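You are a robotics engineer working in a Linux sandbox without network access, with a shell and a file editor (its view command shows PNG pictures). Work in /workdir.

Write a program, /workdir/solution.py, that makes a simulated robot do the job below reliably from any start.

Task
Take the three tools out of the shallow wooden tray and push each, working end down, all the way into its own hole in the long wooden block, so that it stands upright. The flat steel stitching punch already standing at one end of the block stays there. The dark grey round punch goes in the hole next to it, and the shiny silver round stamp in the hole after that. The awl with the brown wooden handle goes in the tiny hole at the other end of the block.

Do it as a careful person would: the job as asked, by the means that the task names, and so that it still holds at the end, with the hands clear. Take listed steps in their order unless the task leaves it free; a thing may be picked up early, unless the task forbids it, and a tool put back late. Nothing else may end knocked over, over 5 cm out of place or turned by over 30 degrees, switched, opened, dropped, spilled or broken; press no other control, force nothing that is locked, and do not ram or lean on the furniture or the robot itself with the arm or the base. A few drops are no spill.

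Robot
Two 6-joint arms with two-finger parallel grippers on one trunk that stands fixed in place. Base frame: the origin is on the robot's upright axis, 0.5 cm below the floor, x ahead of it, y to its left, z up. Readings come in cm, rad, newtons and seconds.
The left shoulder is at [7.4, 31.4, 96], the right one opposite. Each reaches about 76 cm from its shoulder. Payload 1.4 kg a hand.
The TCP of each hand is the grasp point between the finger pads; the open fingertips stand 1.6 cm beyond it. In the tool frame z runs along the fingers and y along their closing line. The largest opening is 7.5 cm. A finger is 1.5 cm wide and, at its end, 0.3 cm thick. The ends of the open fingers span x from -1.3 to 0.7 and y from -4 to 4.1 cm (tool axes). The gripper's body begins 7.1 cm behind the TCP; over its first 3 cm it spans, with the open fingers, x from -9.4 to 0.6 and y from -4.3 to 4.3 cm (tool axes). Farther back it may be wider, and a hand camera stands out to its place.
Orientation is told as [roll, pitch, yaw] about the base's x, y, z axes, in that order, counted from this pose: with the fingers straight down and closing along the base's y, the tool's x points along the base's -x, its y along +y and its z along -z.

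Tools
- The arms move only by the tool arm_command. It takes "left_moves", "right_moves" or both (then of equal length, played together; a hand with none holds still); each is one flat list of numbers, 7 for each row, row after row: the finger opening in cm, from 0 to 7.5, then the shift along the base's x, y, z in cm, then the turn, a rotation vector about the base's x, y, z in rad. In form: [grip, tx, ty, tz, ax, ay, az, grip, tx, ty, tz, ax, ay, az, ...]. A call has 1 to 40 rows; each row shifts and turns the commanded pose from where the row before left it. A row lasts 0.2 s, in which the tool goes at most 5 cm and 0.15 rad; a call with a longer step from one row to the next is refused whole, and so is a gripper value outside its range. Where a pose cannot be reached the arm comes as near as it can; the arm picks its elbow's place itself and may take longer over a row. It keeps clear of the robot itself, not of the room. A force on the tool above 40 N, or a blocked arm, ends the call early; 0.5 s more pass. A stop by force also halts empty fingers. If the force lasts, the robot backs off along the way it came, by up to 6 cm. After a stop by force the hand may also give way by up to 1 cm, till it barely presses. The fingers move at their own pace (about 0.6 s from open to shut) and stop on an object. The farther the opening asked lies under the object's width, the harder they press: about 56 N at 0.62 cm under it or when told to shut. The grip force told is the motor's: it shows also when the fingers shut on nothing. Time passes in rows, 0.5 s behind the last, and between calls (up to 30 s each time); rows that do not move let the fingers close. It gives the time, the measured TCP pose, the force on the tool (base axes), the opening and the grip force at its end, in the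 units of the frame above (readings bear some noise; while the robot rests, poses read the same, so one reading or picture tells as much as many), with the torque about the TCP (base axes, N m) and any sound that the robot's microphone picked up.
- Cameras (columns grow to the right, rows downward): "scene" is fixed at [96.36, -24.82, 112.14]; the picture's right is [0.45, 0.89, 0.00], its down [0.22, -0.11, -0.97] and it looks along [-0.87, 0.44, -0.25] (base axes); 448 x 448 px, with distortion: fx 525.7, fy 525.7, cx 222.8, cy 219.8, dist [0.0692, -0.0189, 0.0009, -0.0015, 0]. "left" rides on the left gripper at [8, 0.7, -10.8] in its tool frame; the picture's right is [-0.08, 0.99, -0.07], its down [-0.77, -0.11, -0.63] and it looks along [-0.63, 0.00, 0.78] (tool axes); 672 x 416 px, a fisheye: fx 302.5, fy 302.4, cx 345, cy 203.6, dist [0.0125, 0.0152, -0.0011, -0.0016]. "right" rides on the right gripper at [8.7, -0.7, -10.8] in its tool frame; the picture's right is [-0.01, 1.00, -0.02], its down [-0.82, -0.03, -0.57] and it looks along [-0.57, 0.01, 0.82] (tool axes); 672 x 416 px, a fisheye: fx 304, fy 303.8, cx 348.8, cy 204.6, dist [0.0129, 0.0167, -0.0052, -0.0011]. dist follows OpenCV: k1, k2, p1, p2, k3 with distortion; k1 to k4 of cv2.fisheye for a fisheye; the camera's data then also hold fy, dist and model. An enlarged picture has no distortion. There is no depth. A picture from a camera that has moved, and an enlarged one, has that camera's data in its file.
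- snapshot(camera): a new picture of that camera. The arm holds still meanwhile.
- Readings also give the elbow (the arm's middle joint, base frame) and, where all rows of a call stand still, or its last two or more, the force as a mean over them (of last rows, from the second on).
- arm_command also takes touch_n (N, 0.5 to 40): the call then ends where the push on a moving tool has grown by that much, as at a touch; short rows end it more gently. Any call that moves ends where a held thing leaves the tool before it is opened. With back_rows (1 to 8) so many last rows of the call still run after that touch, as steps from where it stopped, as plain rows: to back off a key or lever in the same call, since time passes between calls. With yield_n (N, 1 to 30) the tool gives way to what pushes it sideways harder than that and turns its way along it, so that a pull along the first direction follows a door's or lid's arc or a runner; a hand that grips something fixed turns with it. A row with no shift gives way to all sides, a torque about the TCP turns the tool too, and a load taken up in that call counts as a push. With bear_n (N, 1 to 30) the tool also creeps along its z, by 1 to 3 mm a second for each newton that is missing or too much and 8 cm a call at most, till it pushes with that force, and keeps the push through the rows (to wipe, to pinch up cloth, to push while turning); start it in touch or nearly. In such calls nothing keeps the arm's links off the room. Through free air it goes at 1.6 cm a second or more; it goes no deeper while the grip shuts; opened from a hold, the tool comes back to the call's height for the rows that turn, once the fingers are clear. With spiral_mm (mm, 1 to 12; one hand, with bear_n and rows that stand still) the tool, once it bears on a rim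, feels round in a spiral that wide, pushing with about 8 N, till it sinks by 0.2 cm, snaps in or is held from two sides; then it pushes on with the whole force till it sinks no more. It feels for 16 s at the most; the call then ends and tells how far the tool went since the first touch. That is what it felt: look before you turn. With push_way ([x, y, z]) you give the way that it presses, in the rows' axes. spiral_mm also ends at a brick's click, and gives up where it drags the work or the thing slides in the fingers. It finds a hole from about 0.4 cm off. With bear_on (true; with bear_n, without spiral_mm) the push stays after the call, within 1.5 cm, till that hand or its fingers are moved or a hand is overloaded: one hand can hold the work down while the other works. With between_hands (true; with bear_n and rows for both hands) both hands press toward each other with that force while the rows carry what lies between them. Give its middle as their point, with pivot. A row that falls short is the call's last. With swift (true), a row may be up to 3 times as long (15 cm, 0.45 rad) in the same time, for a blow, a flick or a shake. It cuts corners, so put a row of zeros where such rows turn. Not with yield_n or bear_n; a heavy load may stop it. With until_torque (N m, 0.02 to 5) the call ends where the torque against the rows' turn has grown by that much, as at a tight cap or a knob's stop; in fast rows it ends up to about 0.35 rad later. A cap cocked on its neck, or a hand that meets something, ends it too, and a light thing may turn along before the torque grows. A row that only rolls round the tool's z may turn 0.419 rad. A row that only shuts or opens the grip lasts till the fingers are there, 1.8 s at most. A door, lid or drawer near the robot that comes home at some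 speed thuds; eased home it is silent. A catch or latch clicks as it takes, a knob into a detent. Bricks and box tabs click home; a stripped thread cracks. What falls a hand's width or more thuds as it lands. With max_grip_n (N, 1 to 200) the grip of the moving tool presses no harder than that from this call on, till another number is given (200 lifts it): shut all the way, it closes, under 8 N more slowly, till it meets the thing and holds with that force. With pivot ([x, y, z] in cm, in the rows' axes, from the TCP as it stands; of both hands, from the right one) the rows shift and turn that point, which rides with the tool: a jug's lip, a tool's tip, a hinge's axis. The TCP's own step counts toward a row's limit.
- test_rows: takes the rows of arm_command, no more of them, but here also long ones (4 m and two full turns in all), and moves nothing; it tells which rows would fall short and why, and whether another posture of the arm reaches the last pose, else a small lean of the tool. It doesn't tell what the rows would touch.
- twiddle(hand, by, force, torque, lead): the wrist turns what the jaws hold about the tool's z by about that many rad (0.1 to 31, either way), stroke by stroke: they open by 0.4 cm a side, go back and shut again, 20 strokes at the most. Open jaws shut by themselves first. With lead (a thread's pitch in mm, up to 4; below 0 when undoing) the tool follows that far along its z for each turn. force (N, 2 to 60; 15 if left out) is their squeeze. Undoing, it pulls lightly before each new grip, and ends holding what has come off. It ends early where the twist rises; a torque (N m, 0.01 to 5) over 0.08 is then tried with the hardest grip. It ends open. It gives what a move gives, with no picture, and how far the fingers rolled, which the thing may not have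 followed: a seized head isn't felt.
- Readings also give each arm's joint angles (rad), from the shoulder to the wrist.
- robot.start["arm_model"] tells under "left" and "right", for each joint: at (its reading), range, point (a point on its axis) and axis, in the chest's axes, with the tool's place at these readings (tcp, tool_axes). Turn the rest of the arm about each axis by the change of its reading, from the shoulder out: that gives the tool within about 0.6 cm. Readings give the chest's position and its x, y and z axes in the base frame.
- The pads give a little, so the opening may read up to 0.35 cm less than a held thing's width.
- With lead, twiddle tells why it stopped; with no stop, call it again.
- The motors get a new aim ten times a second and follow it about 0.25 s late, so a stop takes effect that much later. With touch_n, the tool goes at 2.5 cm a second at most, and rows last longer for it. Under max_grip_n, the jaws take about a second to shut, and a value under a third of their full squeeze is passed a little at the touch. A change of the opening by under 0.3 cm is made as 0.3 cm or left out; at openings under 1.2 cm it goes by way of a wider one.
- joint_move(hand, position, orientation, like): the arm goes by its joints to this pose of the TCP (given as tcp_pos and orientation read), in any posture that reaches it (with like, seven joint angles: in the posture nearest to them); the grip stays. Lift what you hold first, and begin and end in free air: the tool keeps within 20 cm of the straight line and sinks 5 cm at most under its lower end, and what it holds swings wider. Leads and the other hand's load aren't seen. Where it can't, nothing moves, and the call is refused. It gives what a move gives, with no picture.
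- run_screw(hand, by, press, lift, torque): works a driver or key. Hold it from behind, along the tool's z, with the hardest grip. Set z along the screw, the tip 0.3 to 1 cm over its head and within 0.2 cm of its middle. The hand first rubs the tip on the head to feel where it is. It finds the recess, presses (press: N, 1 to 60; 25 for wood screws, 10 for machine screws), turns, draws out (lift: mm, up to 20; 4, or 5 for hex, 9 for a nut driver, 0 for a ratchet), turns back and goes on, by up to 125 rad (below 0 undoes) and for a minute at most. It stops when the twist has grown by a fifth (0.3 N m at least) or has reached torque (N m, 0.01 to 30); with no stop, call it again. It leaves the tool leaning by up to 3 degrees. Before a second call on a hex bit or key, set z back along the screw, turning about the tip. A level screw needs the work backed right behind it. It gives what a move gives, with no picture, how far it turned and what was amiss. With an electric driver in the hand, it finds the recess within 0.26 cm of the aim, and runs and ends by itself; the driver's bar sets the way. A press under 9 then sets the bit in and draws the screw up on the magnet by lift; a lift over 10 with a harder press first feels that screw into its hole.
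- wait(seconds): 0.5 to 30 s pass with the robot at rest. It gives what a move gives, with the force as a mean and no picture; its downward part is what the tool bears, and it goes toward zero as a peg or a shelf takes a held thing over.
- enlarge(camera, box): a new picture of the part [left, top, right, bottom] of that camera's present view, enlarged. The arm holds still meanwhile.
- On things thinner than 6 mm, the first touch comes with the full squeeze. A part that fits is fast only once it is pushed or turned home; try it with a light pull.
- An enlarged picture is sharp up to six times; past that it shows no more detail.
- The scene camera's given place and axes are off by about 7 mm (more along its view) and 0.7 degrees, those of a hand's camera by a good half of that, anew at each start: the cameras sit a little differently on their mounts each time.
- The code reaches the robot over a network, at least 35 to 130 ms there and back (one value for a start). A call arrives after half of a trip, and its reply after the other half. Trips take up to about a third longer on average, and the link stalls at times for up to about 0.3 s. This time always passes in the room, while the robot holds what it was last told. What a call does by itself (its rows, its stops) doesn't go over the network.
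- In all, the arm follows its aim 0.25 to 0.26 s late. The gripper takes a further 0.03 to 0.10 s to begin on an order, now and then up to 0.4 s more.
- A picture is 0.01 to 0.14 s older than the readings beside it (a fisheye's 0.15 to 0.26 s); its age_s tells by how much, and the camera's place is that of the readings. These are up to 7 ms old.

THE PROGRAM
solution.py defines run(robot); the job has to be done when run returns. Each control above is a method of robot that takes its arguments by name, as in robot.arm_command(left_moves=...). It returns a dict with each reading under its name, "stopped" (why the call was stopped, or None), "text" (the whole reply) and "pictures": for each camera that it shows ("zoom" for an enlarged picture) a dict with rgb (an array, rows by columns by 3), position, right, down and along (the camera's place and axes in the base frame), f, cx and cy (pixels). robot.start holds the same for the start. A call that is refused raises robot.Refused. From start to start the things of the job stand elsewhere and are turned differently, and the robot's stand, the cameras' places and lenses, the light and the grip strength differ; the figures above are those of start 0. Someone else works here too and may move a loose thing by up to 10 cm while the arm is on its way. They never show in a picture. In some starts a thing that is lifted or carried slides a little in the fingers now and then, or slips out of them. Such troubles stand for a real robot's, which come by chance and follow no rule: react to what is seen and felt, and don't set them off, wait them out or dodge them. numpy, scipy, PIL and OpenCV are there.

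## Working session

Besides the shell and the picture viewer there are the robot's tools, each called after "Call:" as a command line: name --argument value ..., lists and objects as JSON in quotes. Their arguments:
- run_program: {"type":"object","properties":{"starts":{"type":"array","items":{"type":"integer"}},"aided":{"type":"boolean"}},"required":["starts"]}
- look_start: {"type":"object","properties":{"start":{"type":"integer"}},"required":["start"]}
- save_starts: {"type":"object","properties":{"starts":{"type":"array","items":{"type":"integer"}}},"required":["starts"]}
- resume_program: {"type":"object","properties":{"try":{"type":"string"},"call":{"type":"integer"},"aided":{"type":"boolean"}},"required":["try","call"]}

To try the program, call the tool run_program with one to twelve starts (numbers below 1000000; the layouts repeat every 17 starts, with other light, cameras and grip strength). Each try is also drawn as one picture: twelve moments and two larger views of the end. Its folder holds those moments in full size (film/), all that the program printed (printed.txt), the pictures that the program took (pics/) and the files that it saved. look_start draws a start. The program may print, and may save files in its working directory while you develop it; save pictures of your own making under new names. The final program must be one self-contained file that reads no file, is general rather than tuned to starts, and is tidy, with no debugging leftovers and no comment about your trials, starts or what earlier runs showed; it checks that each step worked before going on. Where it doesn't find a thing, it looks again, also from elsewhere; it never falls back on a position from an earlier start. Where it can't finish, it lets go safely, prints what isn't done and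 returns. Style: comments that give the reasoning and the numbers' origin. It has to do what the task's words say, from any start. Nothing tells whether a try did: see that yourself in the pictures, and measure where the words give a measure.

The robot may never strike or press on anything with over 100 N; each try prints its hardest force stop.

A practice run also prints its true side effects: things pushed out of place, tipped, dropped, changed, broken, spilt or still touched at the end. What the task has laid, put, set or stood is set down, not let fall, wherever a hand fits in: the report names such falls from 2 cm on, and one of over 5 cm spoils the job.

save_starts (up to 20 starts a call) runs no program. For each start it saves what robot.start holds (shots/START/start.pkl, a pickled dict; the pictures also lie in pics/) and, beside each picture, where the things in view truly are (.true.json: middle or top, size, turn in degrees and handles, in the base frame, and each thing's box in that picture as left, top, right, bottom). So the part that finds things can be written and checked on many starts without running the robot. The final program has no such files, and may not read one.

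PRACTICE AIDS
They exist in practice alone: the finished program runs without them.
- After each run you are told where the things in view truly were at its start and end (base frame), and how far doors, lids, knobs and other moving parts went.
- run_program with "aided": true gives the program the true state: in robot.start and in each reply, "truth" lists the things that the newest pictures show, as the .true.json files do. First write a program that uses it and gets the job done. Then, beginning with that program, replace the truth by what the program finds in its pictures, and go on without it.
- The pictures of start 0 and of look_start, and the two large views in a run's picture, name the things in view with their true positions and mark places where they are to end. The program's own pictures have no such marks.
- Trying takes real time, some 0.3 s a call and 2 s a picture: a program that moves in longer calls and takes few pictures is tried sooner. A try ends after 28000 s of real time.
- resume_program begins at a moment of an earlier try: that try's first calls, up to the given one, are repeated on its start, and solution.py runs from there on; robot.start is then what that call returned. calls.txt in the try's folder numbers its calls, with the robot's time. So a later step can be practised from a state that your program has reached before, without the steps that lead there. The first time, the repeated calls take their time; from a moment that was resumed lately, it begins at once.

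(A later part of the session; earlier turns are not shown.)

```bash
cd /workdir && cat src/c_vision.py | head -480
```

```text
# -------------------------------------------------------------------- vision

class View:
    """An enlarged picture (so without distortion) with its camera and its edges."""

    def __init__(self, picture, shift=0.0):
        self.rgb = np.asarray(picture["rgb"], np.float32)
        self.eye = np.asarray(picture["position"], float) + shift
        self.axes = frame(picture["right"], np.asarray(picture["along"], float))
        self.f = picture["f"]
        self.centre = np.array([picture["cx"], picture["cy"]])
        self.size = np.array(self.rgb.shape[1::-1])
        self._find_edges()

    def _find_edges(self):
        """Colour edges to a fraction of a pixel. Their weight levels off at a few
        times the picture's own grain: the outline of the mirror-like stamp against
        wood is faint, and has to count as much as the highlights inside it."""
        smooth = cv2.GaussianBlur(self.rgb, (0, 0), 0.8)
        gx, gy = (cv2.Scharr(smooth, cv2.CV_32F, *d) / 32 for d in ((1, 0), (0, 1)))
        xx, yy, xy = (gx * gx).sum(2), (gy * gy).sum(2), (gx * gy).sum(2)
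        size = np.sqrt((xx + yy + np.hypot(xx - yy, 2 * xy)) / 2)
        angle = np.arctan2(*(cv2.GaussianBlur(a, (0, 0), 0.8) for a in (2 * xy, xx - yy))) / 2
        nx, ny = np.cos(angle), np.sin(angle)
        v, u = np.indices(size.shape, np.float32)
        before, after = (cv2.remap(size, u + k * nx, v + k * ny, cv2.INTER_LINEAR) for k in (-1, 1))
        grain = max(np.percentile(size, 35), 0.5)
        # Sharpening leaves a faint echo beside each strong edge; drop those.
        strongest = cv2.dilate(size, np.ones((5, 5), np.uint8))
        ridge = (size >= before) & (size > after) & (size > 2.5 * grain) & (size > 0.2 * strongest)
        size, before, after = size[ridge], before[ridge], after[ridge]
        normal = np.column_stack([nx[ridge], ny[ridge]])
        offset = (after - before) / (2 * (2 * size - before - after))
        lighter = gx[ridge].sum(1) * normal[:, 0] + gy[ridge].sum(1) * normal[:, 1]
        self.edges = np.column_stack([u[ridge], v[ridge]]) + normal * offset[:, None]
        self.normals = np.where(lighter[:, None] < 0, -normal, normal)   # dark to light
        self.weights = size ** 2 / (size ** 2 + (4 * grain) ** 2)
        self.tree = cKDTree(self.edges)

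    def pixels(self, points):
        local = (np.asarray(points, float) - self.eye) @ self.axes
        return self.centre + self.f * local[..., :2] / np.maximum(local[..., 2:], 0.1)

    def on_plane(self, pixels, plane):
        """Where these pixels' rays meet the xy plane of the pose `plane`, in its frame."""
        rays = np.column_stack([(pixels - self.centre) / self.f, np.ones(len(pixels))])
        rays = rays @ self.axes.T @ plane[1]
        eye = placed(inverse(plane), self.eye)
        far = -eye[2] / np.where(np.abs(rays[:, 2:]) < 1e-6, 1e-6, rays[:, 2:])
        return eye[:2] + rays[:, :2] * np.where(far > 0, far, 1e4)

    def inside(self, pixels):
        return np.all((pixels > 2) & (pixels < self.size - 3), axis=-1)

    def colours(self, points):
        at = np.clip(self.pixels(points).round(), 0, self.size - 1).astype(int)
        return self.rgb[at[..., 1], at[..., 0]] + 5     # so that ratios of near black stay sane

    def drawn(self, pose, points, tangents):
        """An outline's pixels and its normals in the picture."""
        pixels = self.pixels(placed(pose, points))
        way = unit(self.pixels(placed(pose, points + 0.01 * tangents)) - pixels)
        return pixels, np.column_stack([-way[:, 1], way[:, 0]])

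    def outline(self, shape, pose, step, part):
        return shape.outline(placed(inverse(pose), self.eye), step, part)

    def pull(self, pixels, normals, blur, signed):
        """For each outline point: how far along its normal the best edge near it
        lies (pixels), and how well that edge backs it (0 to 1)."""
        far, near = self.tree.query(pixels, k=10, distance_upper_bound=2.5 * blur + 1)
        found = np.isfinite(far)
        near = np.where(found, near, 0)
        offset = np.einsum("nki,ni->nk", self.edges[near] - pixels[:, None], normals)
        agree = np.einsum("nki,ni->nk", self.normals[near], normals)
        agree = np.clip(((agree if signed else np.abs(agree)) - 0.85) / 0.12, 0, 1)
        backing = found * agree * self.weights[near] * np.exp(-0.5 * (offset / blur) ** 2)
        best = np.arange(len(pixels)), backing.argmax(1)
        return offset[best], backing[best]

    def support(self, shape, pose, part=None):
        """The share of an outline that has an edge within about a pixel."""
        drawn = self.drawn(pose, *self.outline(shape, pose, 0.08, part))
        return float(self.pull(*drawn, 1.2, shape.signed)[1].mean())

    def cuts(self, tool, pose, stations, aside=0.0, margin=0.6):
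        """Colours across a tool at these stations: five on it, one on either side."""
        side = unit(np.cross(pose[1][:, 0], pose[0] - self.eye))
        middle, width = tool.at(pose, stations) + aside * side, tool.radius(stations)[:, None] * side
        return (self.colours([middle + k * width for k in (-.6, -.3, 0, .3, .6)]),
                self.colours([middle + k * (width + margin * side) for k in (-1, 1)]))

    def contrast(self, tool, pose, stations):
        """How clearly the tool differs there from both its sides (0 to 1). Wood grain
        changes a colour by a tenth or so."""
        own, beside = (np.log(colours) for colours in self.cuts(tool, pose, stations))
        change = np.abs(own - beside[:, None]).max(-1).min(0).mean(0)
        return change ** 2 / (change ** 2 + 0.2 ** 2)


class Chart:
    """A view's edges, cast on a plane and sorted by direction, so that an outline
    can be tried at all shifts within `reach` of the plane's origin at once."""

    WAYS = 24

    def __init__(self, view, plane, reach, margin, cell, signed):
        self.view, self.plane, self.cell = view, plane, cell
        self.ways = self.WAYS if signed else self.WAYS // 2
        self.reach = np.ceil(np.broadcast_to(reach, 2) / cell).astype(int)
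        self.shifts = cell * (np.dstack(np.indices(2 * self.reach + 1)) - self.reach) @ plane[1][:, :2].T
        self.margin = int(margin / cell)
        size = 2 * (self.reach + self.margin) + 1
        places, ways = self._cast(view.edges, view.normals)
        cells = (places / cell).round().astype(int) + size // 2
        on = np.all((cells >= 0) & (cells < size), axis=1)
        cells, ways, weights = cells[on], ways[on], view.weights[on]
        maps = np.zeros((self.ways, *size), np.float32)
        for step in (-1, 0, 1):
            way = ways.round() + step
            share = weights * np.clip(1.7 - np.abs(way - ways), 0, 1)
            np.maximum.at(maps, (way.astype(int) % self.ways, *cells.T), share)
        spread = np.ones((3, 3), np.uint8)
        for layer in maps:
            wide = cv2.dilate(layer, spread)
            layer[:] = np.maximum(np.maximum(layer, 0.9 * wide), 0.5 * cv2.dilate(wide, spread))
            layer -= 0.5 * cv2.blur(layer, (21, 21))    # clutter backs any outline a little
        self.windows = np.lib.stride_tricks.sliding_window_view(
            (100 * maps).astype(np.int8), 2 * self.reach + 1, axis=(1, 2))

    def _cast(self, pixels, normals):
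        places = self.view.on_plane(pixels, self.plane)
        way = self.view.on_plane(pixels + normals[:, ::-1] * [0.5, -0.5], self.plane) - places
        return places, np.arctan2(way[:, 1], way[:, 0]) * self.WAYS / (2 * np.pi)

    def scores(self, shape, pose, part=None, scale=1.0):
        """How well the shape's outline is backed at each shift from this pose."""
        outline = self.view.outline(shape, pose, 3 * self.cell, part)
        places, ways = self._cast(*self.view.drawn(pose, *outline))
        cells = np.clip((scale * places / self.cell).round().astype(int) + self.margin, 0, 2 * self.margin)
        hits = self.windows[ways.round().astype(int) % self.ways, cells[:, 0], cells[:, 1]]
        return hits.sum(0, dtype=np.int16).astype(np.float32) / (100 * len(hits))

    def peak(self, scores):
        """The best score and its shift in the base frame."""
        at = np.unravel_index(scores.argmax(), scores.shape)
        return float(scores[at]), self.shifts[at]

    def peaks(self, scores, way, count):
        """The cells of the best scores that lie side by side across this direction:
        the tray's rim, beside a tool, may well score higher than the tool."""
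        scores, aside = scores.copy(), self.shifts @ unit(np.cross(way, self.plane[1][:, 2]))
        for _ in range(count):
            at = np.unravel_index(scores.argmax(), scores.shape)
            if scores[at] > -1:
                yield at
                scores[np.abs(aside - aside[at]) < 1.6] = -1


def fit(shape, pose, sights, slack=1.0, tilt=0.1, blurs=(3, 2, 2, 1.5, 1.5, 1, 1, 1)):
    """Draw a pose onto the edges of one or more views (Gauss-Newton).

    A sight is (view, link, part): link leads from the pose's frame to the view's.
    slack (cm) and tilt (rad) tell how far off the pose may be; they decide what the
    pictures leave open. Outline points count as good to a pixel: single ones are
    better, but their errors are not independent."""
    prior = np.diag(1 / np.r_[slack * np.ones(3), tilt * np.ones(3)] ** 2)
    moved, pivot = np.zeros(6), None
    for blur in blurs:
        matrix, vector = prior.copy(), -prior @ moved
        for view, link, part in sights:
            seen = compose(link, pose)
            points, tangents = view.outline(shape, seen, 0.08, part)
            pivot = points.mean(0) if pivot is None else pivot
            pixels, normals = view.drawn(seen, points, tangents)
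            offset, backing = view.pull(pixels, normals, blur, shape.signed)
            # Pixels along the normal for each cm that a point moves, in the shape's axes.
            slope = np.column_stack([((view.pixels(placed(seen, points + 0.01 * e)) - pixels) * normals).sum(1)
                                     for e in np.eye(3)]) / 0.01
            rows = np.hstack([slope, np.cross(points - pivot, slope)])
            matrix += rows.T @ (rows * backing[:, None])
            vector += rows.T @ (offset * backing)
        step = np.linalg.solve(matrix, vector)
        moved += step
        turn = rot(step[3:])
        pose = compose(pose, (pivot + step[:3] - turn @ pivot, turn))
    return pose


SAME = (np.zeros(3), np.eye(3))


def seek(view, shape, pose, part, reach, swing, depth):
    """The best backed poses near a guess, shifted across the line of sight by up to
    `reach` and turned about it by up to `swing`, at each of some distances up to
    `depth` nearer or farther."""
    points = placed(pose, view.outline(shape, pose, 0.3, part)[0])
    middle = (points.min(0) + points.max(0)) / 2
    size, distance = np.linalg.norm(points - middle, axis=1).max(), np.linalg.norm(view.eye - middle)
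    toward = (view.eye - middle) / distance
    cell = max(2 * distance / view.f, reach / 50)
    chart = Chart(view, (middle, frame(across(view.axes[:, 0], toward), toward)), reach, 1.5 * size, cell, shape.signed)

    def steps(limit, cells):
        step = cells * cell / size
        return step * np.arange(-round(limit / step), round(limit / step) + 1)

    turns = [turned_about(pose, middle, angle * toward) for angle in steps(swing, 2.5)]
    for scale in 1 + steps(depth / distance, 1.7):
        scores = np.array([chart.scores(shape, turned, part, scale) for turned in turns])
        for at in chart.peaks(scores.max(0), pose[1][:, 0], 1 + (reach > 1.5)):
            place, axes = turns[scores[:, at[0], at[1]].argmax()]
            yield place - middle + view.eye + (middle + chart.shifts[at] - view.eye) / scale, axes


def backing(tool, pose, sights):
    return np.mean([view.support(tool, compose(link, pose), part) for view, link, part in sights])


def ending(tool, pose, sights):
    """How clearly the tool's body stops where its ends should be (up to 1)."""
    near = np.linspace(0.05, 1.2, 8)
    steps = [view.contrast(tool, compose(link, pose), end + inward * np.r_[near, -near]) @ np.repeat([1, -1], 8) / 8
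             for view, link, part in sights for end, inward in ((0, 1), (tool.length, -1))
             if not part or part[0] <= end <= part[1]]
    return sum(steps) / (2 * len(sights))


def merit(tool, pose, sights):
    """A shaft's long sides back its outline wherever that is slid to, and the streaks
    mirrored in the stamp back one that is too small. So the ends count as well."""
    return backing(tool, pose, sights) + ending(tool, pose, sights) / 2


def settle(tool, pose, view, part=None):
    """Fit a tool to one view without changing its distance."""
    facing = pose[0], frame(pose[1][:, 0], view.eye - pose[0])
    return fit(tool, facing, [(view, SAME, part)], (0.3, 0.3, 1e-3), 0.03)


def match(tool, guess, view, part, reach, depth):
    """A tool's best pose in one view, up to `reach` beside a guess and `depth` before or behind it."""
    near = seek(view, tool, guess, part, reach, min(8 * reach, 16) * DEG, depth)
    return max((settle(tool, pose, view, part) for pose in near),
               key=lambda pose: merit(tool, pose, [(view, SAME, part)]))


def slid(tool, pose, sights, reach):
    """The best pose along the tool's own axis."""
    return max((backed(pose, [s, 0, 0]) for s in np.arange(-reach, reach + 0.01, 0.05)),
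               key=lambda pose: merit(tool, pose, sights))


def locate(tool, pose, sights, reach, slide):
    """A tool's pose, up to `reach` beside a guess and `slide` along it.

    One view tells well only the plane through its camera and the tool's axis: a
    shaft's width is too poor a measure of its distance. So the guess is moved no
    more than it takes to lie in that plane; with two views, to where the planes
    meet. A second round sets the outline again, now that its size is right."""
    for reach, slide in ((reach, slide), (0.25, min(slide, 0.5))):
        normals, misses = [], []
        for view, link, part in sights:
            guess = compose(link, pose)
            seen = match(tool, guess, view, part, reach, reach / 2 + 1.2 * (not part))
            normal = unit(np.cross(seen[0] - view.eye, seen[1][:, 0]))
            normals.append(normal @ guess[1][:, 1:])
            misses.append((view.eye - tool.ends(guess)) @ normal)
        moves = np.linalg.lstsq(np.array(normals), np.array(misses), rcond=0.05)[0]
        tip, rear = tool.ends(pose) + (pose[1][:, 1:] @ moves).T
        pose = slid(tool, (tip, frame(rear - tip, pose[1][:, 2])), sights, slide)
    return pose


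def farther(tool, pose, view, by):
    return shifted(pose, by * unit(tool.middle(pose) - view.eye))


def sized(tool, pose, sights, doubt):
    """The merit and the pose at the distance that suits the tool's size in these
    views. The given distance may well be off by `doubt`, so that much costs little."""
    found = []
    for by in np.linspace(-2 * doubt, 2 * doubt, 2 * round(10 * doubt) + 1):
        poses = [settle(tool, slid(tool, farther(tool, pose, sight[0], by), [sight], 0.6), sight[0])
                 for sight in sights]
        merits = [merit(tool, one, [sight]) for one, sight in zip(poses, sights)]
        shift = np.mean([tool.middle(one) for one in poses], axis=0) - tool.middle(pose)
        found.append((np.mean(merits) - 0.036 * (by / doubt) ** 2, shifted(pose, shift)))
    return max(found, key=first)


def survey(tool, guess, sights, reach, doubt):
    """The merit and the pose of a tool up to `reach` from a guess, in views from one
    hand. They are off alike, so it is enough that it is found in one of them. Its
    long sides are easily found; its ends are sought from several places along them."""
    found = []
    for sight in sights:
        view, line, steps = sight[0], locate(tool, guess, [sight], reach, reach), min(int(reach), 3)
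        pose = max((match(tool, backed(line, [s, 0, 0]), view, None, 0.6, 2 * doubt) for s in range(-steps, steps + 1)),
                   key=lambda pose: merit(tool, pose, [sight]))
        # Back to the line's distance: what the size tells is weighed afterwards.
        toward = across(line[0] - view.eye, line[1][:, 0])
        pose = farther(tool, pose, view, (line[0] - tool.middle(pose)) @ toward / (unit(tool.middle(pose) - view.eye) @ toward))
        found.append(sized(tool, locate(tool, pose, sights, 1.0, 0.3), sights, doubt))
    return max(found, key=first)


def looks_like(view, tool, pose):
    """Tell the tools from other things and from each other by comparing colours, which
    holds in any light. The awl's brass collar is 14 to 20 degrees yellower in hue than
    its handle. A steel tool is a narrow grey strip, with far more blue for its red than
    the wood on both sides; the stamp is lighter than that wood, and the punch darker."""
    def hue(colours):
        red, green, blue = colours.T
        return np.median(np.arctan2(3 ** 0.5 * (green - blue), 2 * red - green - blue))

    def grey(colours):
        return colours[..., 2] / colours[..., 0]

    def greyer(cut):
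        return np.median(grey(cut[0])) / np.percentile(grey(cut[1]), 30, axis=1).max()

    if tool is AWL:
        own, beside = view.cuts(tool, pose, np.linspace(6, 9.5, 15))
        near_side = shifted(pose, 0.4 * unit(across(view.eye - pose[0], pose[1][:, 0])))
        collar = view.cuts(tool, near_side, np.linspace(4.6, 5.3, 5))[0]
        return greyer((own, beside)) < 1.05 and 9 * DEG < hue(collar) - hue(own) < 30 * DEG
    # From afar the outline may have settled half on the shadow, so look a little to the sides.
    own, beside = cut = max((view.cuts(tool, pose, np.linspace(1, 7.5, 25), aside, 0.3)
                             for aside in np.linspace(-0.45, 0.45, 7)), key=greyer)
    light = np.percentile(own[..., 0], 70) / np.median(beside[..., 0], axis=1).max()
    looks_like.last = round(greyer(cut), 2), round(light, 2)  # DEV
    return greyer(cut) > 1.22 and np.median(grey(own)) < 1.35 and (light > 0.88) == (tool is STAMP)


def may_stand(view, tool, pose, block):
    """Whether what seems to lie in this pose may really stand in one of the holes."""
    sight = unit(tool.middle(pose) - view.eye)
    misses = np.cross(placed(block, Block.PLACES + 4 * UP) - view.eye, sight)
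    return abs(unit(np.cross(sight, pose[1][:, 0]))[2]) < 0.15 and np.linalg.norm(misses, axis=1).min() < 3


def find_lying(view, tool, middle, reach, cell, block):
    """The pose of a tool that lies within `reach` of this place of its middle, if there is one."""
    chart, sights = Chart(view, (middle, np.eye(3)), reach, 7.5, cell, False), [(view, SAME, None)]
    tried, poses = [], []
    for angle in np.linspace(0, 2 * np.pi, int(14 / cell), endpoint=False):    # a cell and a bit at the ends
        pose = middle - tool.length / 2 * heading(angle), frame(heading(angle), UP)
        scores = chart.scores(tool, pose)
        tried += [(scores[at], shifted(pose, chart.shifts[at])) for at in chart.peaks(scores, heading(angle), 4)]
    for score, pose in sorted(tried, key=first, reverse=True):
        alike = [other for other in poses if other[1][:, 0] @ pose[1][:, 0] > 0.95
                 and abs((tool.middle(pose) - other[0]) @ other[1][:, 1]) < 1.2]
        if score > 0.25 and not alike and len(poses) < 14:
            poses.append(pose)
    poses = [match(tool, pose, view, None, 0.8, 3) for pose in poses]      # it may lie on something
    found = [(merit(tool, pose, sights), pose) for pose in poses
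             if looks_like(view, tool, pose) and not may_stand(view, tool, pose, block)
             and (tool is AWL or ending(tool, pose, sights) > 0.2)]      # a mere edge has no ends
    log('    lying', tool.name, *[(round(m, 2), tool.middle(p).round(1)) for m, p in sorted(found, key=first)[::-1][:2]])
    pose = max([(0.72, None)] + found, key=first)[1]
    if not pose:
        return None
    # Partly hidden, it seems smaller and so farther than it is; but it is no lower than the bench.
    sight, lowest = tool.middle(pose) - view.eye, block[0][2] - Block.SIZE[2] + tool.radii.max()
    return shifted(pose, sight * max(lowest - tool.middle(pose)[2], 0) / sight[2])


def find_block(view, middle, reach, angles):
    """The block's support and its pose, sought within `reach` of this middle.

    Each opening is sought by itself; then the four are put together in a row, with
    some give, since the plane's height and tilt are only roughly known. A row that
    is one hole off scores nearly as well, so the best few are all fitted."""
    cell = max(0.04, np.max(reach) / 350)
    chart = Chart(view, (middle, np.eye(3)), np.asarray(reach) + 8.0, 1.5, cell, True)
    places, give, apart = Block.PLACES[:, 0], int(0.22 / cell), int(1 / cell)

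    def around(at, cells):
        return tuple(slice(max(k - cells, 0), max(k + cells + 1, 0)) for k in at)

    def fitted(cells, maps):
        spots, trust = [], []
        for at, scores in zip(cells, maps):
            near = np.zeros_like(scores)
            near[around(at, give + 1)] = 1
            score, shift = chart.peak(near * scores)
            spots.append(middle + shift)
            trust.append(max(score - 0.2, 1e-3))
        way, centre = np.polyfit(places, np.array(spots), 1, w=trust)
        scale = np.clip(np.linalg.norm(way), 0.85, 1.15)    # a row that seems too long is nearer than the plane
        pose = view.eye + (centre - view.eye) / scale, frame(heading(azimuth(way)), UP)
        pose = fit(BLOCK, pose, [(view, SAME, Block.EXACT)], blurs=(4, 3, 2, 1.5, 1, 1, 0.7, 0.7))
        return view.support(BLOCK, pose, Block.EXACT), pose

    rows = []
    for group in np.array_split(angles, int(np.ptp(angles) / (30 * DEG)) + 1):
        axes = frame(heading(group.mean()), UP)
        maps = [chart.scores(BLOCK, (middle - x * axes[:, 0], axes), [i]) for i, x in enumerate(places)]
        loose = [cv2.dilate(m, np.ones((2 * give + 1,) * 2, np.uint8))[::2, ::2] for m in maps]
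        for angle, scale in itertools.product(group, np.arange(0.88, 1.13, 0.03)):
            steps = (scale * places[:, None] * heading(angle)[:2] / (2 * cell)).round().astype(int)
            total = sum(np.roll(m, -step, (0, 1)) for m, step in zip(loose, steps))
            for _ in range(2):
                at = np.unravel_index(total.argmax(), total.shape)
                rows.append((total[at], 2 * (steps + at), maps))
                total[around(at, apart)] = -1
    found = []
    while rows and len(found) < 4:
        _, cells, maps = max(rows, key=first)
        found.append(fitted(cells, maps))
        rows = [row for row in rows if np.abs(row[1] - cells).max() > 2 * apart]
    return max(found, key=first)
```

```bash
cd /workdir && cat src/d_arm.py; cat dev/rec.py
```

```text
# ---------------------------------------------------------------------- arms

class Trouble(Exception):
    """A step has not worked; the text tells what was seen or felt."""


class Hopeless(Trouble):
    """Trying again would not help."""


class Slipped(Trouble):
    def __init__(self, tool, place):
        super().__init__(f"the {tool.name} has slipped out of the fingers")
        self.place = place


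PAD = np.array([-0.25, 0, 0.2])         # the middle of the pads, in the tool frame
STAND_OFF = np.array([2.5, 0, -5.0])    # from where a hand comes to take a tool over


def in_hand(station, slant):
    """A tool's pose in a hand that holds it at this station. The working end points
    to the camera's side at a slant of 0, and along the fingers at a right angle."""
    way = np.array([np.cos(slant), 0, np.sin(slant)])
    return PAD + station * way, frame(-way, np.array([0.0, 1, 0]))


def centred(held):
    """A pose in the hand once the pads have closed on it."""
    return held[0] * [1, 0, 1], frame(held[1][:, 0] * [1, 0, 1], np.array([0.0, 1, 0]))


def eased(rows):
    """Shares of a way that would take so many rows at full pace, with a soft start
    and stop: after a sudden stop the joints come to rest less surely."""
    t = np.linspace(0, 1, int(1.5 * rows) + 4)[1:, None]
    return t * t * (3 - 2 * t)


class Arm:
    """One arm with its gripper and its camera.

    The link lengths and joint ranges are those of robot.start["arm_model"]. The
    joints: a swivel, three hinges in one upright plane, a sideways swing, a roll."""

    UPPER, FORE, BEND, WRIST = 26.4, 25.225, 0.2403, 7.4
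    LOW = np.array([-2.0, -1.536, 0.40, -1.536, -1.536, -2.059])
    HIGH = np.array([2.0, 2.059, 3.054, 1.536, 1.536, 2.059])
    # How far friction keeps each joint behind its command. These are the lower ends
    # of what the readings show, so that making up for them never overshoots.
    LAG = np.array([3.0, 10.0, 6.0, 3.0, 3.5, 3.0]) / 1000

    def __init__(self, robot, name):
        self.robot, self.name = robot, name
        self.base = np.array([6.0, 30.0 if name == "left" else -30.0, 96.0])
        self.opening = 7.5
        self.lead = 0.0                     # how far the joints' commands are ahead of them
        self.other = None
        self.tool = self.held = None        # what it holds, and that thing's pose in the hand
        self.failures = 0                   # how many steps have failed since it took that
        self.exit = None                    # the pose that leads straight out of a tight place
        self.read(robot.start)
        self.lens = robot.start["pictures"][name]
        axes = frame(self.lens["right"], np.asarray(self.lens["along"], float))
        self.mount = compose(inverse(self.pose), (np.asarray(self.lens["position"], float), axes))
        self.mount_error = np.zeros(3)

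    def read(self, reply):
        turn = Rotation.from_euler("xyz", reply[self.name + "_orientation"]).as_matrix()
        self.pose = np.array(reply[self.name + "_tcp_pos"], float), turn @ np.diag([-1.0, 1, -1])
        self.gap = reply[self.name + "_finger_gap"]

    def chain(self, q):
        """The elbow's place, the wrist hinge's, the swing motor's, and the tool's pose."""
        out = heading(q[0])
        upper, fore, last, ahead = (np.sin(a) * out + np.cos(a) * UP for a in (
            q[1], q[1] + q[2] - self.BEND, q[1:4].sum(), q[1:4].sum() + np.pi / 2))
        z = np.cos(q[4]) * last + np.sin(q[4]) * heading(q[0] + np.pi / 2)
        x = np.cos(q[5]) * ahead + np.sin(q[5]) * np.cross(z, ahead)
        elbow = self.base + 2 * out + self.UPPER * upper
        hinge = elbow + self.FORE * fore
        wrist = hinge + self.WRIST * last
        return elbow, hinge, wrist - 6.5 * ahead, (wrist + 4.4 * x + 16.63 * z, frame(x, z))

    def pose_at(self, q):
        return self.chain(q)[-1]

    def joints(self, pose):
        """The joint angles for a pose, or for a stack of poses."""
        x, y, z = np.moveaxis(pose[1], -1, 0)
        wrist = pose[0] - 4.4 * x - 16.63 * z - self.base
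        out = unit(wrist * [1, 1, 0])
        pitch = np.arctan2((z * out).sum(-1), z[..., 2]) % (2 * np.pi)
        swing = np.arcsin(np.clip((z * np.cross(UP, out)).sum(-1), -1, 1))
        ahead = np.cos(pitch)[..., None] * out - np.sin(pitch)[..., None] * UP
        roll = np.arctan2(-(ahead * y).sum(-1), (ahead * x).sum(-1))
        far = (wrist * out).sum(-1) - 2 - self.WRIST * np.sin(pitch)
        high = wrist[..., 2] - self.WRIST * np.cos(pitch)
        cos = (far ** 2 + high ** 2 - self.UPPER ** 2 - self.FORE ** 2) / (2 * self.UPPER * self.FORE)
        elbow = np.arccos(np.clip(cos, -1, 1))      # too far gives a straight arm: out of range
        lift = np.arctan2(far, high) - np.arctan2(self.FORE * np.sin(elbow),
                                                  self.UPPER + self.FORE * np.cos(elbow))
        elbow = elbow + self.BEND
        return np.stack([azimuth(out), lift, elbow, pitch - lift - elbow, swing, roll], -1)

    def room(self, pose):
        """How far the tightest joint is from the end of its range."""
        q = self.joints(pose)
        return np.minimum(q - self.LOW, self.HIGH - q).min(-1)

    def hand_balls(self, opening):
        """Balls (x, y, z, radius) that cover the hand, in the tool frame; fingers first."""
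        edge = np.array([(.55, 2, -4.9), (.55, .6, -.9), (.4, .1, 1.4), (-.4, .1, 1.4), (-3.6, .6, -1.3),
                         (-9.4, 2, -4.8)]) + [0, opening / 2, 0]
        plate = np.array([(-.7, 3, -6.7), (-8.1, 3, -6.7), (-8.1, -3, -6.7), (-.7, -3, -6.7), (-.7, 3, -6.7)])
        return np.vstack([balls(traced([edge, edge * [1, -1, 1]], 1.0)[0], 0.3), balls(traced([plate], 1.8)[0], 1.6),
                          (-4.4, 0, -10, 3.3), (-4.4, 0, -13.5, 3.4), (-4.4, 0, -17, 3.8),     # motors
                          (1.5, 0, -11.7, 1.3), (5, 0, -11.7, 1.3), (8.9, 0, -11.7, 2.2)])     # camera

    def balls(self, pose=None, opening=None):
        """Balls that cover the forearm, the hand and what it holds, in the base frame."""
        pose = pose or self.pose
        hand = self.hand_balls(opening or self.opening or self.gap)
        if self.tool:
            hand = np.vstack([hand, self.tool.balls(self.held)])
        elbow, hinge, motor, _ = self.chain(self.joints(pose))
        return np.vstack([balls(placed(pose, hand[:, :3]), hand[:, 3]),
                          balls(np.vstack([np.linspace(elbow, hinge, 6), motor]), 4.3)])

    def send(self, rows):
        try:
            reply = self.robot.arm_command(**{self.name + "_moves": np.ravel(rows).tolist()})
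        except self.robot.Refused as refusal:
            raise Trouble(f"a move was refused: {refusal}")
        self.read(reply)
        self.other.read(reply)
        return reply["stopped"]

    def check_hold(self):
        """Empty fingers read 0, the thinnest shaft over 0.5."""
        if self.tool and self.gap < 0.3:
            tool, self.tool = self.tool, None
            raise Slipped(tool, tool.middle(compose(self.pose, self.held)))

    def follow(self, path, pressing=False):
        """Go through these joint angles, one to a row. Each joint's command runs ahead
        by its lag, else a joint that turns back would stand still for up to a
        centimetre of the tool's way."""
        for row in range(0, len(path), 40):
            part = path[row:row + 40]
            now = self.joints(self.pose)
            ways = np.diff(part, axis=0, prepend=now[None]) * len(part)
            leads = self.LAG * np.clip(ways / 0.002, -1, 1)
            poses = [self.pose_at(q) for q in np.vstack([now + self.lead, part + leads])]
            stopped = self.send([[self.opening, *(b[0] - a[0]), *rotvec(b[1] @ a[1].T)]
                                 for a, b in zip(poses, poses[1:])])
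            # What a joint is still short of its goal is sag in free air, and pressure in touch.
            self.lead = 0.0 if stopped else leads[-1] + pressing * (part[-1] - self.joints(self.pose))
            self.check_hold()
            self.other.check_hold()
            if not pressing and (stopped or np.linalg.norm(self.pose_at(part[-1])[0] - self.pose[0]) > 3):
                raise Trouble(f"the {self.name} arm was stopped on its way")

    def line(self, start, goal, step):
        """Joint angles for a straight line, by so many cm a row."""
        shift, turn = goal[0] - start[0], rotvec(goal[1] @ start[1].T)
        shares = eased(max(np.linalg.norm(shift) / step, np.linalg.norm(turn) / 0.1))
        return self.joints((start[0] + shares * shift, rot(shares * turn) @ start[1]))

    def straight(self, pose, step=2.0, pressing=False):
        """The joints are so soft that a goal 1 cm inside something presses on it with about 8 N."""
        self.follow(self.line(self.pose, pose, step), pressing)

    def leave(self):
        if self.exit:
            way_out, self.exit = self.exit, None
            self.straight(way_out, 1.2)

    def arc(self, start, goal):
        """Joint angles for a smooth swing. A straight line between far poses could
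        leave the joints' ranges; this way cannot."""
        start, goal = self.joints(start), self.joints(goal)
        poses = [self.pose_at(q) for q in np.linspace(start, goal, 9)]
        # Rows of 3.5 cm and 0.11 rad at most leave room for the lag within a row's limits.
        pace = max(max(np.linalg.norm(b[0] - a[0]) / 3.5, np.linalg.norm(rotvec(b[1] @ a[1].T)) / 0.11)
                   for a, b in zip(poses, poses[1:]))
        return start + (goal - start) * eased(8 * pace)

    def grip(self, opening):
        self.opening = float(opening)
        self.send([self.opening] + [0.0] * 6)

    def take(self, tool, pose, station, give=0.25):
        """Shut the fingers on a tool in this pose, and tell by their gap whether they
        have it by the right part, allowing for the pads' give. If not, open again."""
        opening = self.opening
        self.grip(0)
        widest = 2 * tool.radius(station + np.linspace(-1, 2, 9)).max()
        log('  take', self.name, self.gap, self.robot.last['left_wrist_force'], self.robot.last['right_wrist_force'])
        if not 2 * tool.radius(station) - give < self.gap < widest + 0.05:
            self.grip(opening)
            return False
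        self.tool, self.held, self.failures = tool, centred(compose(inverse(self.pose), pose)), 0
        return True

    def release(self, tool):
        self.tool = None
        self.grip(max(self.gap, 2 * tool.radius(self.station())) + 1.7)

    def station(self):
        """How far from its working end the tool is held."""
        return placed(inverse(self.held), PAD)[0]

    def look(self, points, margin):
        """An enlarged picture of these points, with a margin in cm around them."""
        local = placed(inverse(compose(self.pose, self.mount)), np.atleast_2d(points))
        angles = np.arctan2(np.hypot(local[:, :1], local[:, 1:2]), local[:, 2:])
        pixels = [self.lens["cx"], self.lens["cy"]] + self.lens["f"] * angles * unit(local[:, :2])
        pad = self.lens["f"] * margin / np.linalg.norm(local, axis=1, keepdims=True)
        size = np.array(self.lens["rgb"].shape[1::-1])
        low, high = np.clip([(pixels - pad).min(0), (pixels + pad).max(0)], 0, size)
        side = int(np.clip((high - low).max(), size[0] / 6, size[1]))     # sharp up to six times
        left, top = (int(a) for a in np.clip((low + high - side) / 2, 0, size - side))
        reply = self.robot.enlarge(camera=self.name, box=[left, top, left + side, top + side])
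        return View(reply["pictures"]["zoom"], self.pose[1] @ self.mount_error)

    def viewpoint(self, target, bearing, dip, distance):
        """The hand's pose that shows the target in the half of the picture that the
        fingers leave free: 19 degrees off the camera's axis."""
        sight = np.cos(dip) * heading(bearing) - np.sin(dip) * UP
        camera = frame(np.cross(UP, sight), sight) @ rot([-19 * DEG, 0, 0])
        return compose((target - distance * sight, camera), inverse(self.mount))



# ---- development harness (not part of the final program)
import json as _json, builtins as _b, time as _time
np.set_printoptions(suppress=True,precision=2,linewidth=200)
def log(*a):
    with open('log.txt','a') as f: _b.print(*[round(x,2) if isinstance(x,(float,np.floating)) else x for x in a],file=f)
class Rec:
    def __init__(s,robot):
        s.r=robot; s.start=robot.start; s.Refused=robot.Refused; s.n=0; s.last=robot.start; s.truth={t['name']:t for t in robot.start.get('truth',[])}
    def __getattr__(s,name):
        def call(**kw):
            r=getattr(s.r,name)(**kw); s.n+=1
            if 'left_tcp_pos' in r: s.last=r
            if name=='enlarge': _looks[0]+=1; s.truth.update({t['name']:t for t in r.get('truth',[])})
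            d={k:v for k,v in s.last.items() if k.startswith(('left_','right_','time'))}
            d.update(n=s.n,call=name,kw=kw,stopped=r.get('stopped'))
            if name in('enlarge','snapshot'): d['truth']=r.get('truth')
            else:
                extra=[l for l in r['text'].split('\n') if not l.startswith(('left_','right_','chest','time_s','truth')) and 'joints allow' not in l]
                if r['stopped'] or extra: log('   !!',s.n,r['stopped'],extra)
            with open('rec.txt','a') as f: f.write(_json.dumps(d,default=lambda o:np.asarray(o).tolist())+'\n')
            return r
        return call
_TN={'awl':'scratch awl','round stamp':'star stamp','round punch':'round hole punch'}
_HN={'awl':'awl hole','round stamp':'star stamp hole','round punch':'round hole punch hole'}
def truly(robot,tool):
    t,h=robot.truth.get(_TN[tool.name]),robot.truth.get(_HN[tool.name])
    if not t or not h: return ''
    return f"TRUE c-h {np.array(t['centre'])-h['top']-[0,0,3.2+tool.length/2]} tilt {t['tilt']}"
_shown=[0]
def show(view,*items):
    im=np.ascontiguousarray(view.rgb.astype(np.uint8))
    for sh,pose,part in items:
        px,n=view.drawn(pose,*view.outline(sh,pose,0.12,part)); b=view.pull(px,n,1.2,sh.signed)[1]
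        for p,bb in zip(px,b): cv2.circle(im,tuple(np.clip(p*8,-1e5,1e5).round().astype(int).tolist()),9,(0,255,0) if bb>0.4 else (255,0,255),-1,cv2.LINE_AA,3)
    _shown[0]+=1; cv2.imwrite(f'ov{_shown[0]:03d}.jpg',im[::-1,::-1,::-1])
    with open('fits.txt','a') as f: f.write(_json.dumps(dict(ov=_shown[0],look=_looks[0],eye=view.eye.tolist(),items=[(getattr(sh,'name','block'),pose[0].tolist(),pose[1].tolist(),part and [float(x) for x in part]) for sh,pose,part in items]))+'\n')
    log(f'      [ov{_shown[0]:03d}]')
_looks=[0]
```

```bash
cd /workdir && sed -n 1,340p src/e_job.py
```

```text
# ----------------------------------------------------------------------- job

def stacked(poses):
    return tuple(np.array(part) for part in zip(*poses))


def ranked(room, cost):
    """Candidates in order of merit, without those that the arm cannot well reach.
    Room beyond 0.3 rad is of no use; under 0.06 the corrections would not fit in."""
    order = np.argsort(cost - np.minimum(room, 0.3))
    return order[room[order] > 0.06]


SPINS = rot(np.arange(24)[:, None] * [15 * DEG, 0, 0])      # about a tool's own axis
TRAY_FLOOR, TRAY_RIM = 0.6, 3.0                             # over the bench


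class Job:
    def __init__(self, robot):
        self.robot = robot  # DEV
        self.arms = self.left, self.right = Arm(robot, "left"), Arm(robot, "right")
        self.left.other, self.right.other = self.right, self.left
        self.bench = 80.0           # a workbench's height, till the block has been seen
        self.block = None
        self.links = {}             # the block's pose as each arm last saw it
        self.standing = set()
        self.hint = None            # where to begin looking for a tool
        self.tray = None            # where the first tool lay
        self.bed = None             # the pose from which the present tool was first lifted
        self.mirages = []           # where it seemed to lie, but a closer look found nothing
        self.setbacks = 0

    def varied(self, costs):
        """Costs that differ after each setback, so that a step is not tried twice in
        just the same way, against the same background."""
        noise = np.random.default_rng(self.setbacks).random(np.shape(costs))
        return costs + 0.03 * min(self.setbacks, 4) * noise

    # ---------------------------------------------------------- getting about

    def gap_to_block(self, some):
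        """The distance of some balls from the block and what stands in it."""
        if self.block is None:
            return np.inf
        local = placed(inverse(self.block), some[:, :3])
        boxes = [(-UP * Block.SIZE / 2, Block.SIZE / 2), (Block.PLACES[3] + 4 * UP, np.array([1.2, 1, 4]))]
        boxes += [(Block.PLACES[tool.hole] + 4 * UP, np.array([.5, .5, 3]) + tool.radii.max())
                  for tool in self.standing]
        return min((np.linalg.norm(np.maximum(np.abs(local - middle) - half, 0), axis=1) - some[:, 3]).min()
                   for middle, half in boxes)

    def gap_to_things(self, some):
        """As above, and from the height of the tray's rim, wherever the tray is."""
        return min(self.gap_to_block(some), (some[:, 2] - some[:, 3]).min() - self.bench - TRAY_RIM)

    def route(self, arm, goal):
        """Joint angles for a swing to a pose, if need be by a detour that keeps clear of everything."""
        fixed = arm.other.balls()

        def clearance(pose):
            own = arm.balls(pose)
            return min(self.gap_to_things(own), gap_between(own, fixed))

        def spare(pose):
            """Near either end it may be as tight as it is there; else 3 cm are wanted."""
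            near = [gap - 0.3 + 0.2 * np.linalg.norm(pose[0] - place) for gap, place in ends]
            return clearance(pose) - min(3.0, *near)

        ends = [(clearance(pose), pose[0]) for pose in (arm.pose, goal)]
        side = np.sign(arm.base[1])
        detours = [None, (0, 0, 7), (0, 10 * side, 2), (-8, 0, 4), (0, 10 * side, 9), (0, 0, 13), (-8, 10 * side, 4)]
        best = (-np.inf, None)
        for out, back in sorted(itertools.product(range(len(detours)), repeat=2), key=sum):
            vias = [shifted(pose, detours[i]) for pose, i in ((arm.pose, out), (goal, back)) if i]
            if all(arm.room(via) > 0.03 for via in vias):
                stops = [arm.pose, *vias, goal]
                path = np.vstack([arm.arc(a, b) for a, b in zip(stops, stops[1:])])
                best = max(best, (min(spare(arm.pose_at(q)) for q in path), path), key=first)
                if best[0] >= 0:
                    break
        log('  travel', arm.name, out, back, ends[0][0], ends[1][0], best[0], len(best[1]))
        return best[1] if min(best[0], ends[1][0]) > -1 else None

    def travel(self, arm, goal):
        if gap_between(arm.balls(goal), arm.other.balls()) < 4 and not arm.other.tool:
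            self.rest(arm.other)
        path = self.route(arm, goal)
        if path is None:
            raise Trouble(f"the {arm.name} arm has no clear way")
        arm.follow(path)

    def rest(self, arm):
        """Out of the other arm's way, high over the bench on its own side."""
        self.travel(arm, arm.viewpoint(np.array([45, 1.2 * arm.base[1], self.bench]), 0, 52 * DEG, 39))

    # -------------------------------------------------------------- searching

    def calibrate(self, arm):
        """The camera sits some mm off its given place; the fingertips show by how much."""
        self.rest(arm)
        for _ in range(3):
            view = arm.look(placed(arm.pose, [[0, -4.5, 0], [0, 4.5, 0]]), 1.3)
            fingers = Fingers(arm.gap)
            seen = max((fit(fingers, pose, [(view, SAME, None)], tilt=1e-4)
                        for pose in seek(view, fingers, arm.pose, None, 1.3, 0, 1.3)),
                       key=lambda pose: view.support(fingers, pose))
            log('calibrate', view.support(fingers, seen), -placed(inverse(arm.pose), seen[0]))
            if view.support(fingers, seen) > 0.45:
                arm.mount_error = -placed(inverse(arm.pose), seen[0])
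                return
            arm.straight(shifted(arm.pose, [0, -arm.base[1] / 5, 0]))      # to another background

    def lookout(self, arm, spot, dip):
        """A pose from which this arm looks down on the spot about so steeply, if it can.
        A held tool covers the middle of the picture, so then the hand aims beside the
        spot, and a little beyond it to keep the tool over the bench."""
        fixed = arm.other.balls()
        aims = [spot + (x, -11 * np.sign(arm.base[1]), 0) for x in (5, 0)] if arm.tool else [spot]
        for bearing, less, aim in itertools.product((0, -20, 20, -40, 40, -60, 60), (0, 6, 12), aims):
            pose = arm.viewpoint(aim, bearing * DEG, (dip - less) * DEG, 37)
            if arm.room(pose) > 0.08:
                own = arm.balls(pose)
                if self.gap_to_things(own) > 3 and not (arm.other.tool and gap_between(own, fixed) < 4):
                    return pose
        return None

    def views_around(self, hint, dips=(68, 50)):
        """Views of the bench within the arms' reach, those near the hint first. A steep
        one sees behind the tray's wall and the block. A hand that holds a tool does the
        looking if it can, as it is the one that has to get there."""
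        hint = np.clip(hint[:2], (40, -45), (58, 45))
        steps = sorted(itertools.product((0, -9, 9), 13 * np.arange(-7, 8), dips),
                       key=lambda step: 2.5 * abs(step[0]) + abs(step[1] - 1) + 15 * dips.index(step[2]))
        for *step, dip in steps:
            spot = np.r_[hint + step, self.bench]
            if not (38 < spot[0] < 60 and abs(spot[1]) < 50):
                continue
            for arm in sorted(self.arms, key=lambda arm: (not arm.tool, abs(spot[1] + 8 - arm.base[1]))):
                pose = self.lookout(arm, spot, dip)
                if pose:
                    arm.opening = 0.0 if arm.tool else 7.5
                    self.travel(arm, pose)
                    yield arm, arm.look(spot, 17), spot
                    break

    def note_block(self, arm, seen):
        """The block's top is level. If it seems not to be, the hand is turned against
        its reading by as much, and that is taken out."""
        self.block = turned_about(seen, arm.pose[0], turn_between(seen[1][:, 2], UP))
        self.bench = self.block[0][2] - Block.SIZE[2]

    def block_views(self, dips=(68, 50)):
        """Those of the views around it that show the block, with its pose in each."""
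        ahead = np.array([48, -13])     # the middle of the right arm's field of work
        for arm, view, spot in self.views_around(self.block[0] if self.block else ahead, dips):
            support, seen = find_block(view, spot + Block.SIZE * UP, np.array([16, 13]), np.arange(0, 360, 2.5) * DEG)
            log('block?', spot, support, seen[0], seen[1][:, 2])
            if support > 0.68:
                self.note_block(arm, seen)
                yield view, seen
        raise Hopeless("the block is nowhere to be seen")

    def search_tool(self, tool):
        ahead = np.array([48, 13])
        for _, view, spot in self.views_around(ahead if self.hint is None else self.hint):
            middle = spot + (TRAY_FLOOR + tool.radii.max()) * UP
            pose = find_lying(view, tool, middle, np.array([15, 14]), 0.11, self.block)
            if pose and sum(np.linalg.norm(tool.middle(pose) - place) < 3 for place in self.mirages) < 3:
                return pose
        raise Hopeless(f"the {tool.name} is nowhere to be seen")

    def measure(self, arm, tool, guesses, post, reach):
        """Locate a tool near the best of some guesses, from two views 7 cm apart across
        it: on either side of `post` if there is room. The hand does not turn between
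        them, and comes to both from the same side, for the joints have half a
        centimetre of play. Tells the merit and the pose."""
        held, fixed = bool(arm.other.tool), arm.other.balls()

        def ease(pose):
            own = arm.balls(pose)
            return min(2.5, 25 * arm.room(pose), self.gap_to_things(own), gap_between(own, fixed) - 2 if held else 9)

        away = unit(compose(post, arm.mount)[0] - tool.middle(guesses[0]))
        aside = unit(np.cross(away, guesses[0][1][:, 0]))
        offsets = sorted(itertools.product((0, 1, 2, 3.5, 5), (0, 2, 4)), key=sum)
        rows = [[shifted(post, side * (middle + y) * aside + back * away) for y in (4.7, 3.5, -3.5)]
                for middle, back in offsets for side in (-1, 1)]
        run_up, *places = max(rows, key=lambda row: min(map(ease, row)))
        log('  posts', [placed(inverse(post), p[0]).round(1) for p in places], [round(ease(p), 1) for p in places])
        arm.opening, sights = 7.5, []
        self.travel(arm, run_up)
        for place in places:
            arm.straight(place)
            sights.append((arm.look(tool.ends(guesses[0]), max(reach, 2.5)), SAME, None))
        # In the tray its size is trusted less, since the wall may hide an end.
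        found = [survey(tool, guess, sights, reach, 1.1 if held else 0.6) for guess in guesses]
        score, pose = found[-1] if found[-1][0] > found[0][0] + 0.12 * held else found[0]
        log('measure', [round(w[0], 2) for w in found], tool.at(pose, 5), (tool.at(pose, 5) - tool.at(guesses[0], 5)) @ arm.pose[1], pose[1][:, 0], turn_between(guesses[0][1][:, 0], pose[1][:, 0]) @ arm.pose[1] / DEG, [(looks_like(v, tool, pose), looks_like.last)[1] for v, _, _ in sights if tool is not AWL and not held])
        for v, _, _ in sights: show(v, (tool, pose, None))  # DEV
        if score < 0.5 or not (held or any(looks_like(view, tool, pose) for view, _, _ in sights)):
            raise Trouble(f"the {tool.name} is not where it was expected")
        return score, pose

    def glance(self, arm, tool, pose):
        """Follow a measured tool with one more view, as the hand comes nearer. Its
        distance matters only in the air: in the tray the fingers feel the floor."""
        reach, doubt = (2.0, 1.0) if arm.other.tool else (0.9, 0.2)
        sights = [(arm.look(tool.ends(pose), reach + 1), SAME, None)]
        guess = pose  # DEV
        score, pose = survey(tool, pose, sights, reach, doubt)
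        log('glance', score, (tool.at(pose, 5) - tool.at(guess, 5)) @ arm.pose[1], turn_between(guess[1][:, 0], pose[1][:, 0]) @ arm.pose[1] / DEG)
        show(sights[0][0], (tool, pose, None))
        if score < 0.42:
            raise Trouble(f"the {tool.name} is no longer where it was seen")
        return pose

    # ---------------------------------------------------------------- picking

    def plan_grasp(self, tool, pose, routes, stay=False):
        """The first of these (arm, station) pairs that can take a lying tool, with the
        hand's pose; with `stay`, turned as little as can be from its present one. The
        fingertips aim a little below what the tool lies on."""
        below = min(tool.radii.max() + 0.2, 1.0)
        # The hand leans to the nearer end, to leave the other to the other hand: more so
        # with the camera on that side (sign 1), since its body is then over the far end.
        leans = [(-1, lean, abs(lean - 5)) for lean in range(-25, 21, 5)]
        leans += [(1, lean, abs(lean - 25) + 10) for lean in range(5, 36, 5)]
        for arm, station in routes:
            way = heading(azimuth(pose[1][:, 0] * (station - tool.length / 2)))
            poses, costs = [], []
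            for (sign, lean, cost), roll in itertools.product(leans, range(-15, 16, 5)):
                axes = rot(roll * DEG * way) @ rot(lean * DEG * np.cross(UP, way)) @ frame(sign * way, -UP)
                corners = np.array([(.55, 0, 1.6), (-.55, 0, 1.6)]) @ axes.T
                depth = (corners[:, 2].min() + below) / axes[2, 2]
                poses.append((tool.at(pose, station) - depth * axes[:, 2], axes))
                costs.append(0.004 * (cost + 3 * abs(roll)) + stay * np.linalg.norm(axes - arm.pose[1]))
            stack = stacked(poses)
            for i in ranked(np.minimum(arm.room(stack), arm.room(backed(stack, [0, 0, -7]))), self.varied(costs)):
                own = arm.balls(poses[i], 2 * tool.radius(station) + 1.5)
                if self.gap_to_things(own[own[:, 3] > 1]) > 0.5 and self.gap_to_block(own) > 0.3:
                    log('  grasp', arm.name, station, leans[i // 7][:2], 5 * (i % 7) - 15, arm.room(poses[i]))
                    return arm, station, poses[i]
        raise Trouble(f"the {tool.name} lies where no hand can take it")

    def examine(self, arm, tool, pose):
        """Make sure of a tool, and of which end is which, from close by and broadside:
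        seen along its length, it may have an end behind the tray's wall."""
        self.hint = tool.middle(pose)
        self.mirages.append(self.hint)
        options = list(itertools.product(np.arange(-120, 121, 15) * DEG, range(45, 86, 10)))
        posts = [arm.viewpoint(self.hint, bearing, dip * DEG, 24) for bearing, dip in options]
        costs = [0.25 * abs(heading(bearing) @ pose[1][:, 0]) + 0.002 * abs(dip - 68) for bearing, dip in options]
        order = ranked(arm.room(stacked(posts)), self.varied(costs))
        post = next((posts[i] for i in order if self.gap_to_things(arm.balls(posts[i], 7.5)) > 2), None)
        if not post:
            raise Trouble(f"no hand gets a close look at the {tool.name}")
        log('  examine', [(round(options[i][0] / DEG), options[i][1]) for i in order if posts[i] is post], arm.room(post))
        arm.opening = 7.5
        self.travel(arm, post)
        pose = find_lying(arm.look(self.hint, 10), tool, self.hint, 6, 0.08, self.block)
        if not pose:
            raise Trouble(f"the {tool.name} is no longer where it was seen")
        post = shifted(post, tool.middle(pose) - self.hint)
        score, pose = self.measure(arm, tool, [pose, tool.reversed(pose)], post, 1.5)
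        if score < 0.7 or abs(pose[1][2, 0]) > 0.6:
            raise Trouble(f"what looked like the {tool.name} lying there is something else")
        self.mirages.pop()
        return pose

    def pick(self, tool):
        """Lift a tool so that it gets to a hand that reaches its hole: by one hand-over
        if it can be, else by two."""
        placers = [arm for arm in (self.right, self.left) if self.slants(arm, tool)]
        if not placers:
            raise Hopeless(f"the hole for the {tool.name} is out of reach")
        routes = [(arm.other, tool.front_grip) for arm in placers] + [(arm, tool.rear_grip) for arm in placers]
        pose = self.search_tool(tool)
        pose = self.examine(self.plan_grasp(tool, pose, routes)[0], tool, pose)
        self.hint = tool.middle(pose)
        self.tray = self.hint if self.tray is None else self.tray
        # The readings' errors change with the posture, so measure again in that of the grasp.
        arm, station, grasp = self.plan_grasp(tool, pose, routes)
        pose = self.measure(arm, tool, [pose], backed(grasp, [0, 0, -6]), 2.5)[1]
        grasp = self.plan_grasp(tool, pose, [(arm, station)], stay=True)[2]
        self.lift(arm, tool, pose, station, compose(inverse(pose), grasp))

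    def lift(self, arm, tool, pose, station, hand):
        """Take a measured tool with the hand in this pose in the tool's frame. Beside the
        tray's wall a finger may land on the rim; so further tries open less, and keep
        one finger or the other close to the tool."""
        for spare, aside in ((1.4, 0), (0.8, 0), (0.8, 0.35), (0.8, -0.35)):
            arm.opening = 2 * tool.radius(station + 0.7) + spare
            arm.exit = backed(compose(pose, hand), [0, 0, -7])
            arm.straight(backed(compose(pose, hand), [0, aside, -3.5]))
            pose = self.glance(arm, tool, pose)
            grasp = backed(compose(pose, hand), [0, aside, 0])
            arm.straight(grasp, 0.8, pressing=True)
            log('down', (arm.pose[0] - grasp[0]) @ grasp[1], self.robot.last[arm.name + '_wrist_force'])
            if arm.pose[0][2] - grasp[0][2] < 1.5 and arm.take(tool, pose, station):
                self.bed = self.bed or pose
                return arm.leave()
        raise Trouble(f"the fingers do not get hold of the {tool.name}")

    def lay_down(self, arm):
        """Put the held tool back where it lay, or else in front of the block: working
        end first, and as near to level as the hand allows."""
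        self.rest(arm.other)
        tool, along = arm.tool, self.block[1][:, 0]
        front = self.block[0] - 6.5 * heading(self.facing()) + (tool.radii.max() - Block.SIZE[2]) * UP
        beds = [self.bed, (front - along * tool.length / 2, frame(along, UP))]
        for dip, bed in itertools.product((0, 8, 16, 24, 32), beds + [tool.reversed(bed) for bed in beds]):
            tip, axes = turned_about(bed, bed[0], dip * DEG * np.cross(bed[1][:, 0], UP))
            poses = [compose((tip, axes @ spin), inverse(arm.held)) for spin in SPINS]
            for i in ranked(arm.room(stacked(poses)), np.array([5 * pose[1][2, 2] for pose in poses]))[:1]:
                own, above = arm.balls(poses[i]), shifted(poses[i], 6 * UP)
                if (self.gap_to_things(own[own[:, 3] > 1.5]) > -1 and self.gap_to_block(own) > 1
                        and arm.room(above) > 0 and self.route(arm, above) is not None):
                    log('  lay down', dip, bed[0])
                    self.travel(arm, above)
                    arm.exit = arm.pose
                    arm.straight(shifted(poses[i], -0.5 * UP), 0.8, pressing=True)
                    arm.release(tool)
                    return arm.leave()
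        raise Hopeless(f"there is no place to lay the {tool.name} down")

    # ----------------------------------------------------------- handing over

    def plan_handover(self, giver, taken, opening):
        """Poses of both hands in which the taker gets the tool in the pose `taken`."""
        taker, tool = giver.other, giver.tool
        # How far apart round the tool the hands have to be depends on their shapes alone.
        own, hand = giver.hand_balls(giver.gap + 2), taker.hand_balls(opening)
        own = balls(placed(inverse(giver.held), own[:, :3]), own[:, 3] + 0.6 * (own[:, 3] > 1))
        radii = hand[:, 3] + 0.6 * (hand[:, 3] > 1)
        near, far = (placed(inverse(taken), hand[:, :3] + back) for back in (0, STAND_OFF))
        gaps = np.array([min(gap_between(own, balls(near @ spin.T, radii)),
                             gap_between(own, balls(far @ spin.T, radii)) - 1) for spin in SPINS])
        apart = gaps[np.arange(24) - np.arange(24)[:, None]]
        # They meet over the strip of the bench that holds the tray: tall things stand behind it.
        spot = np.array([self.tray[0], np.clip(giver.pose[0][1], -5, 12), self.bench])
```

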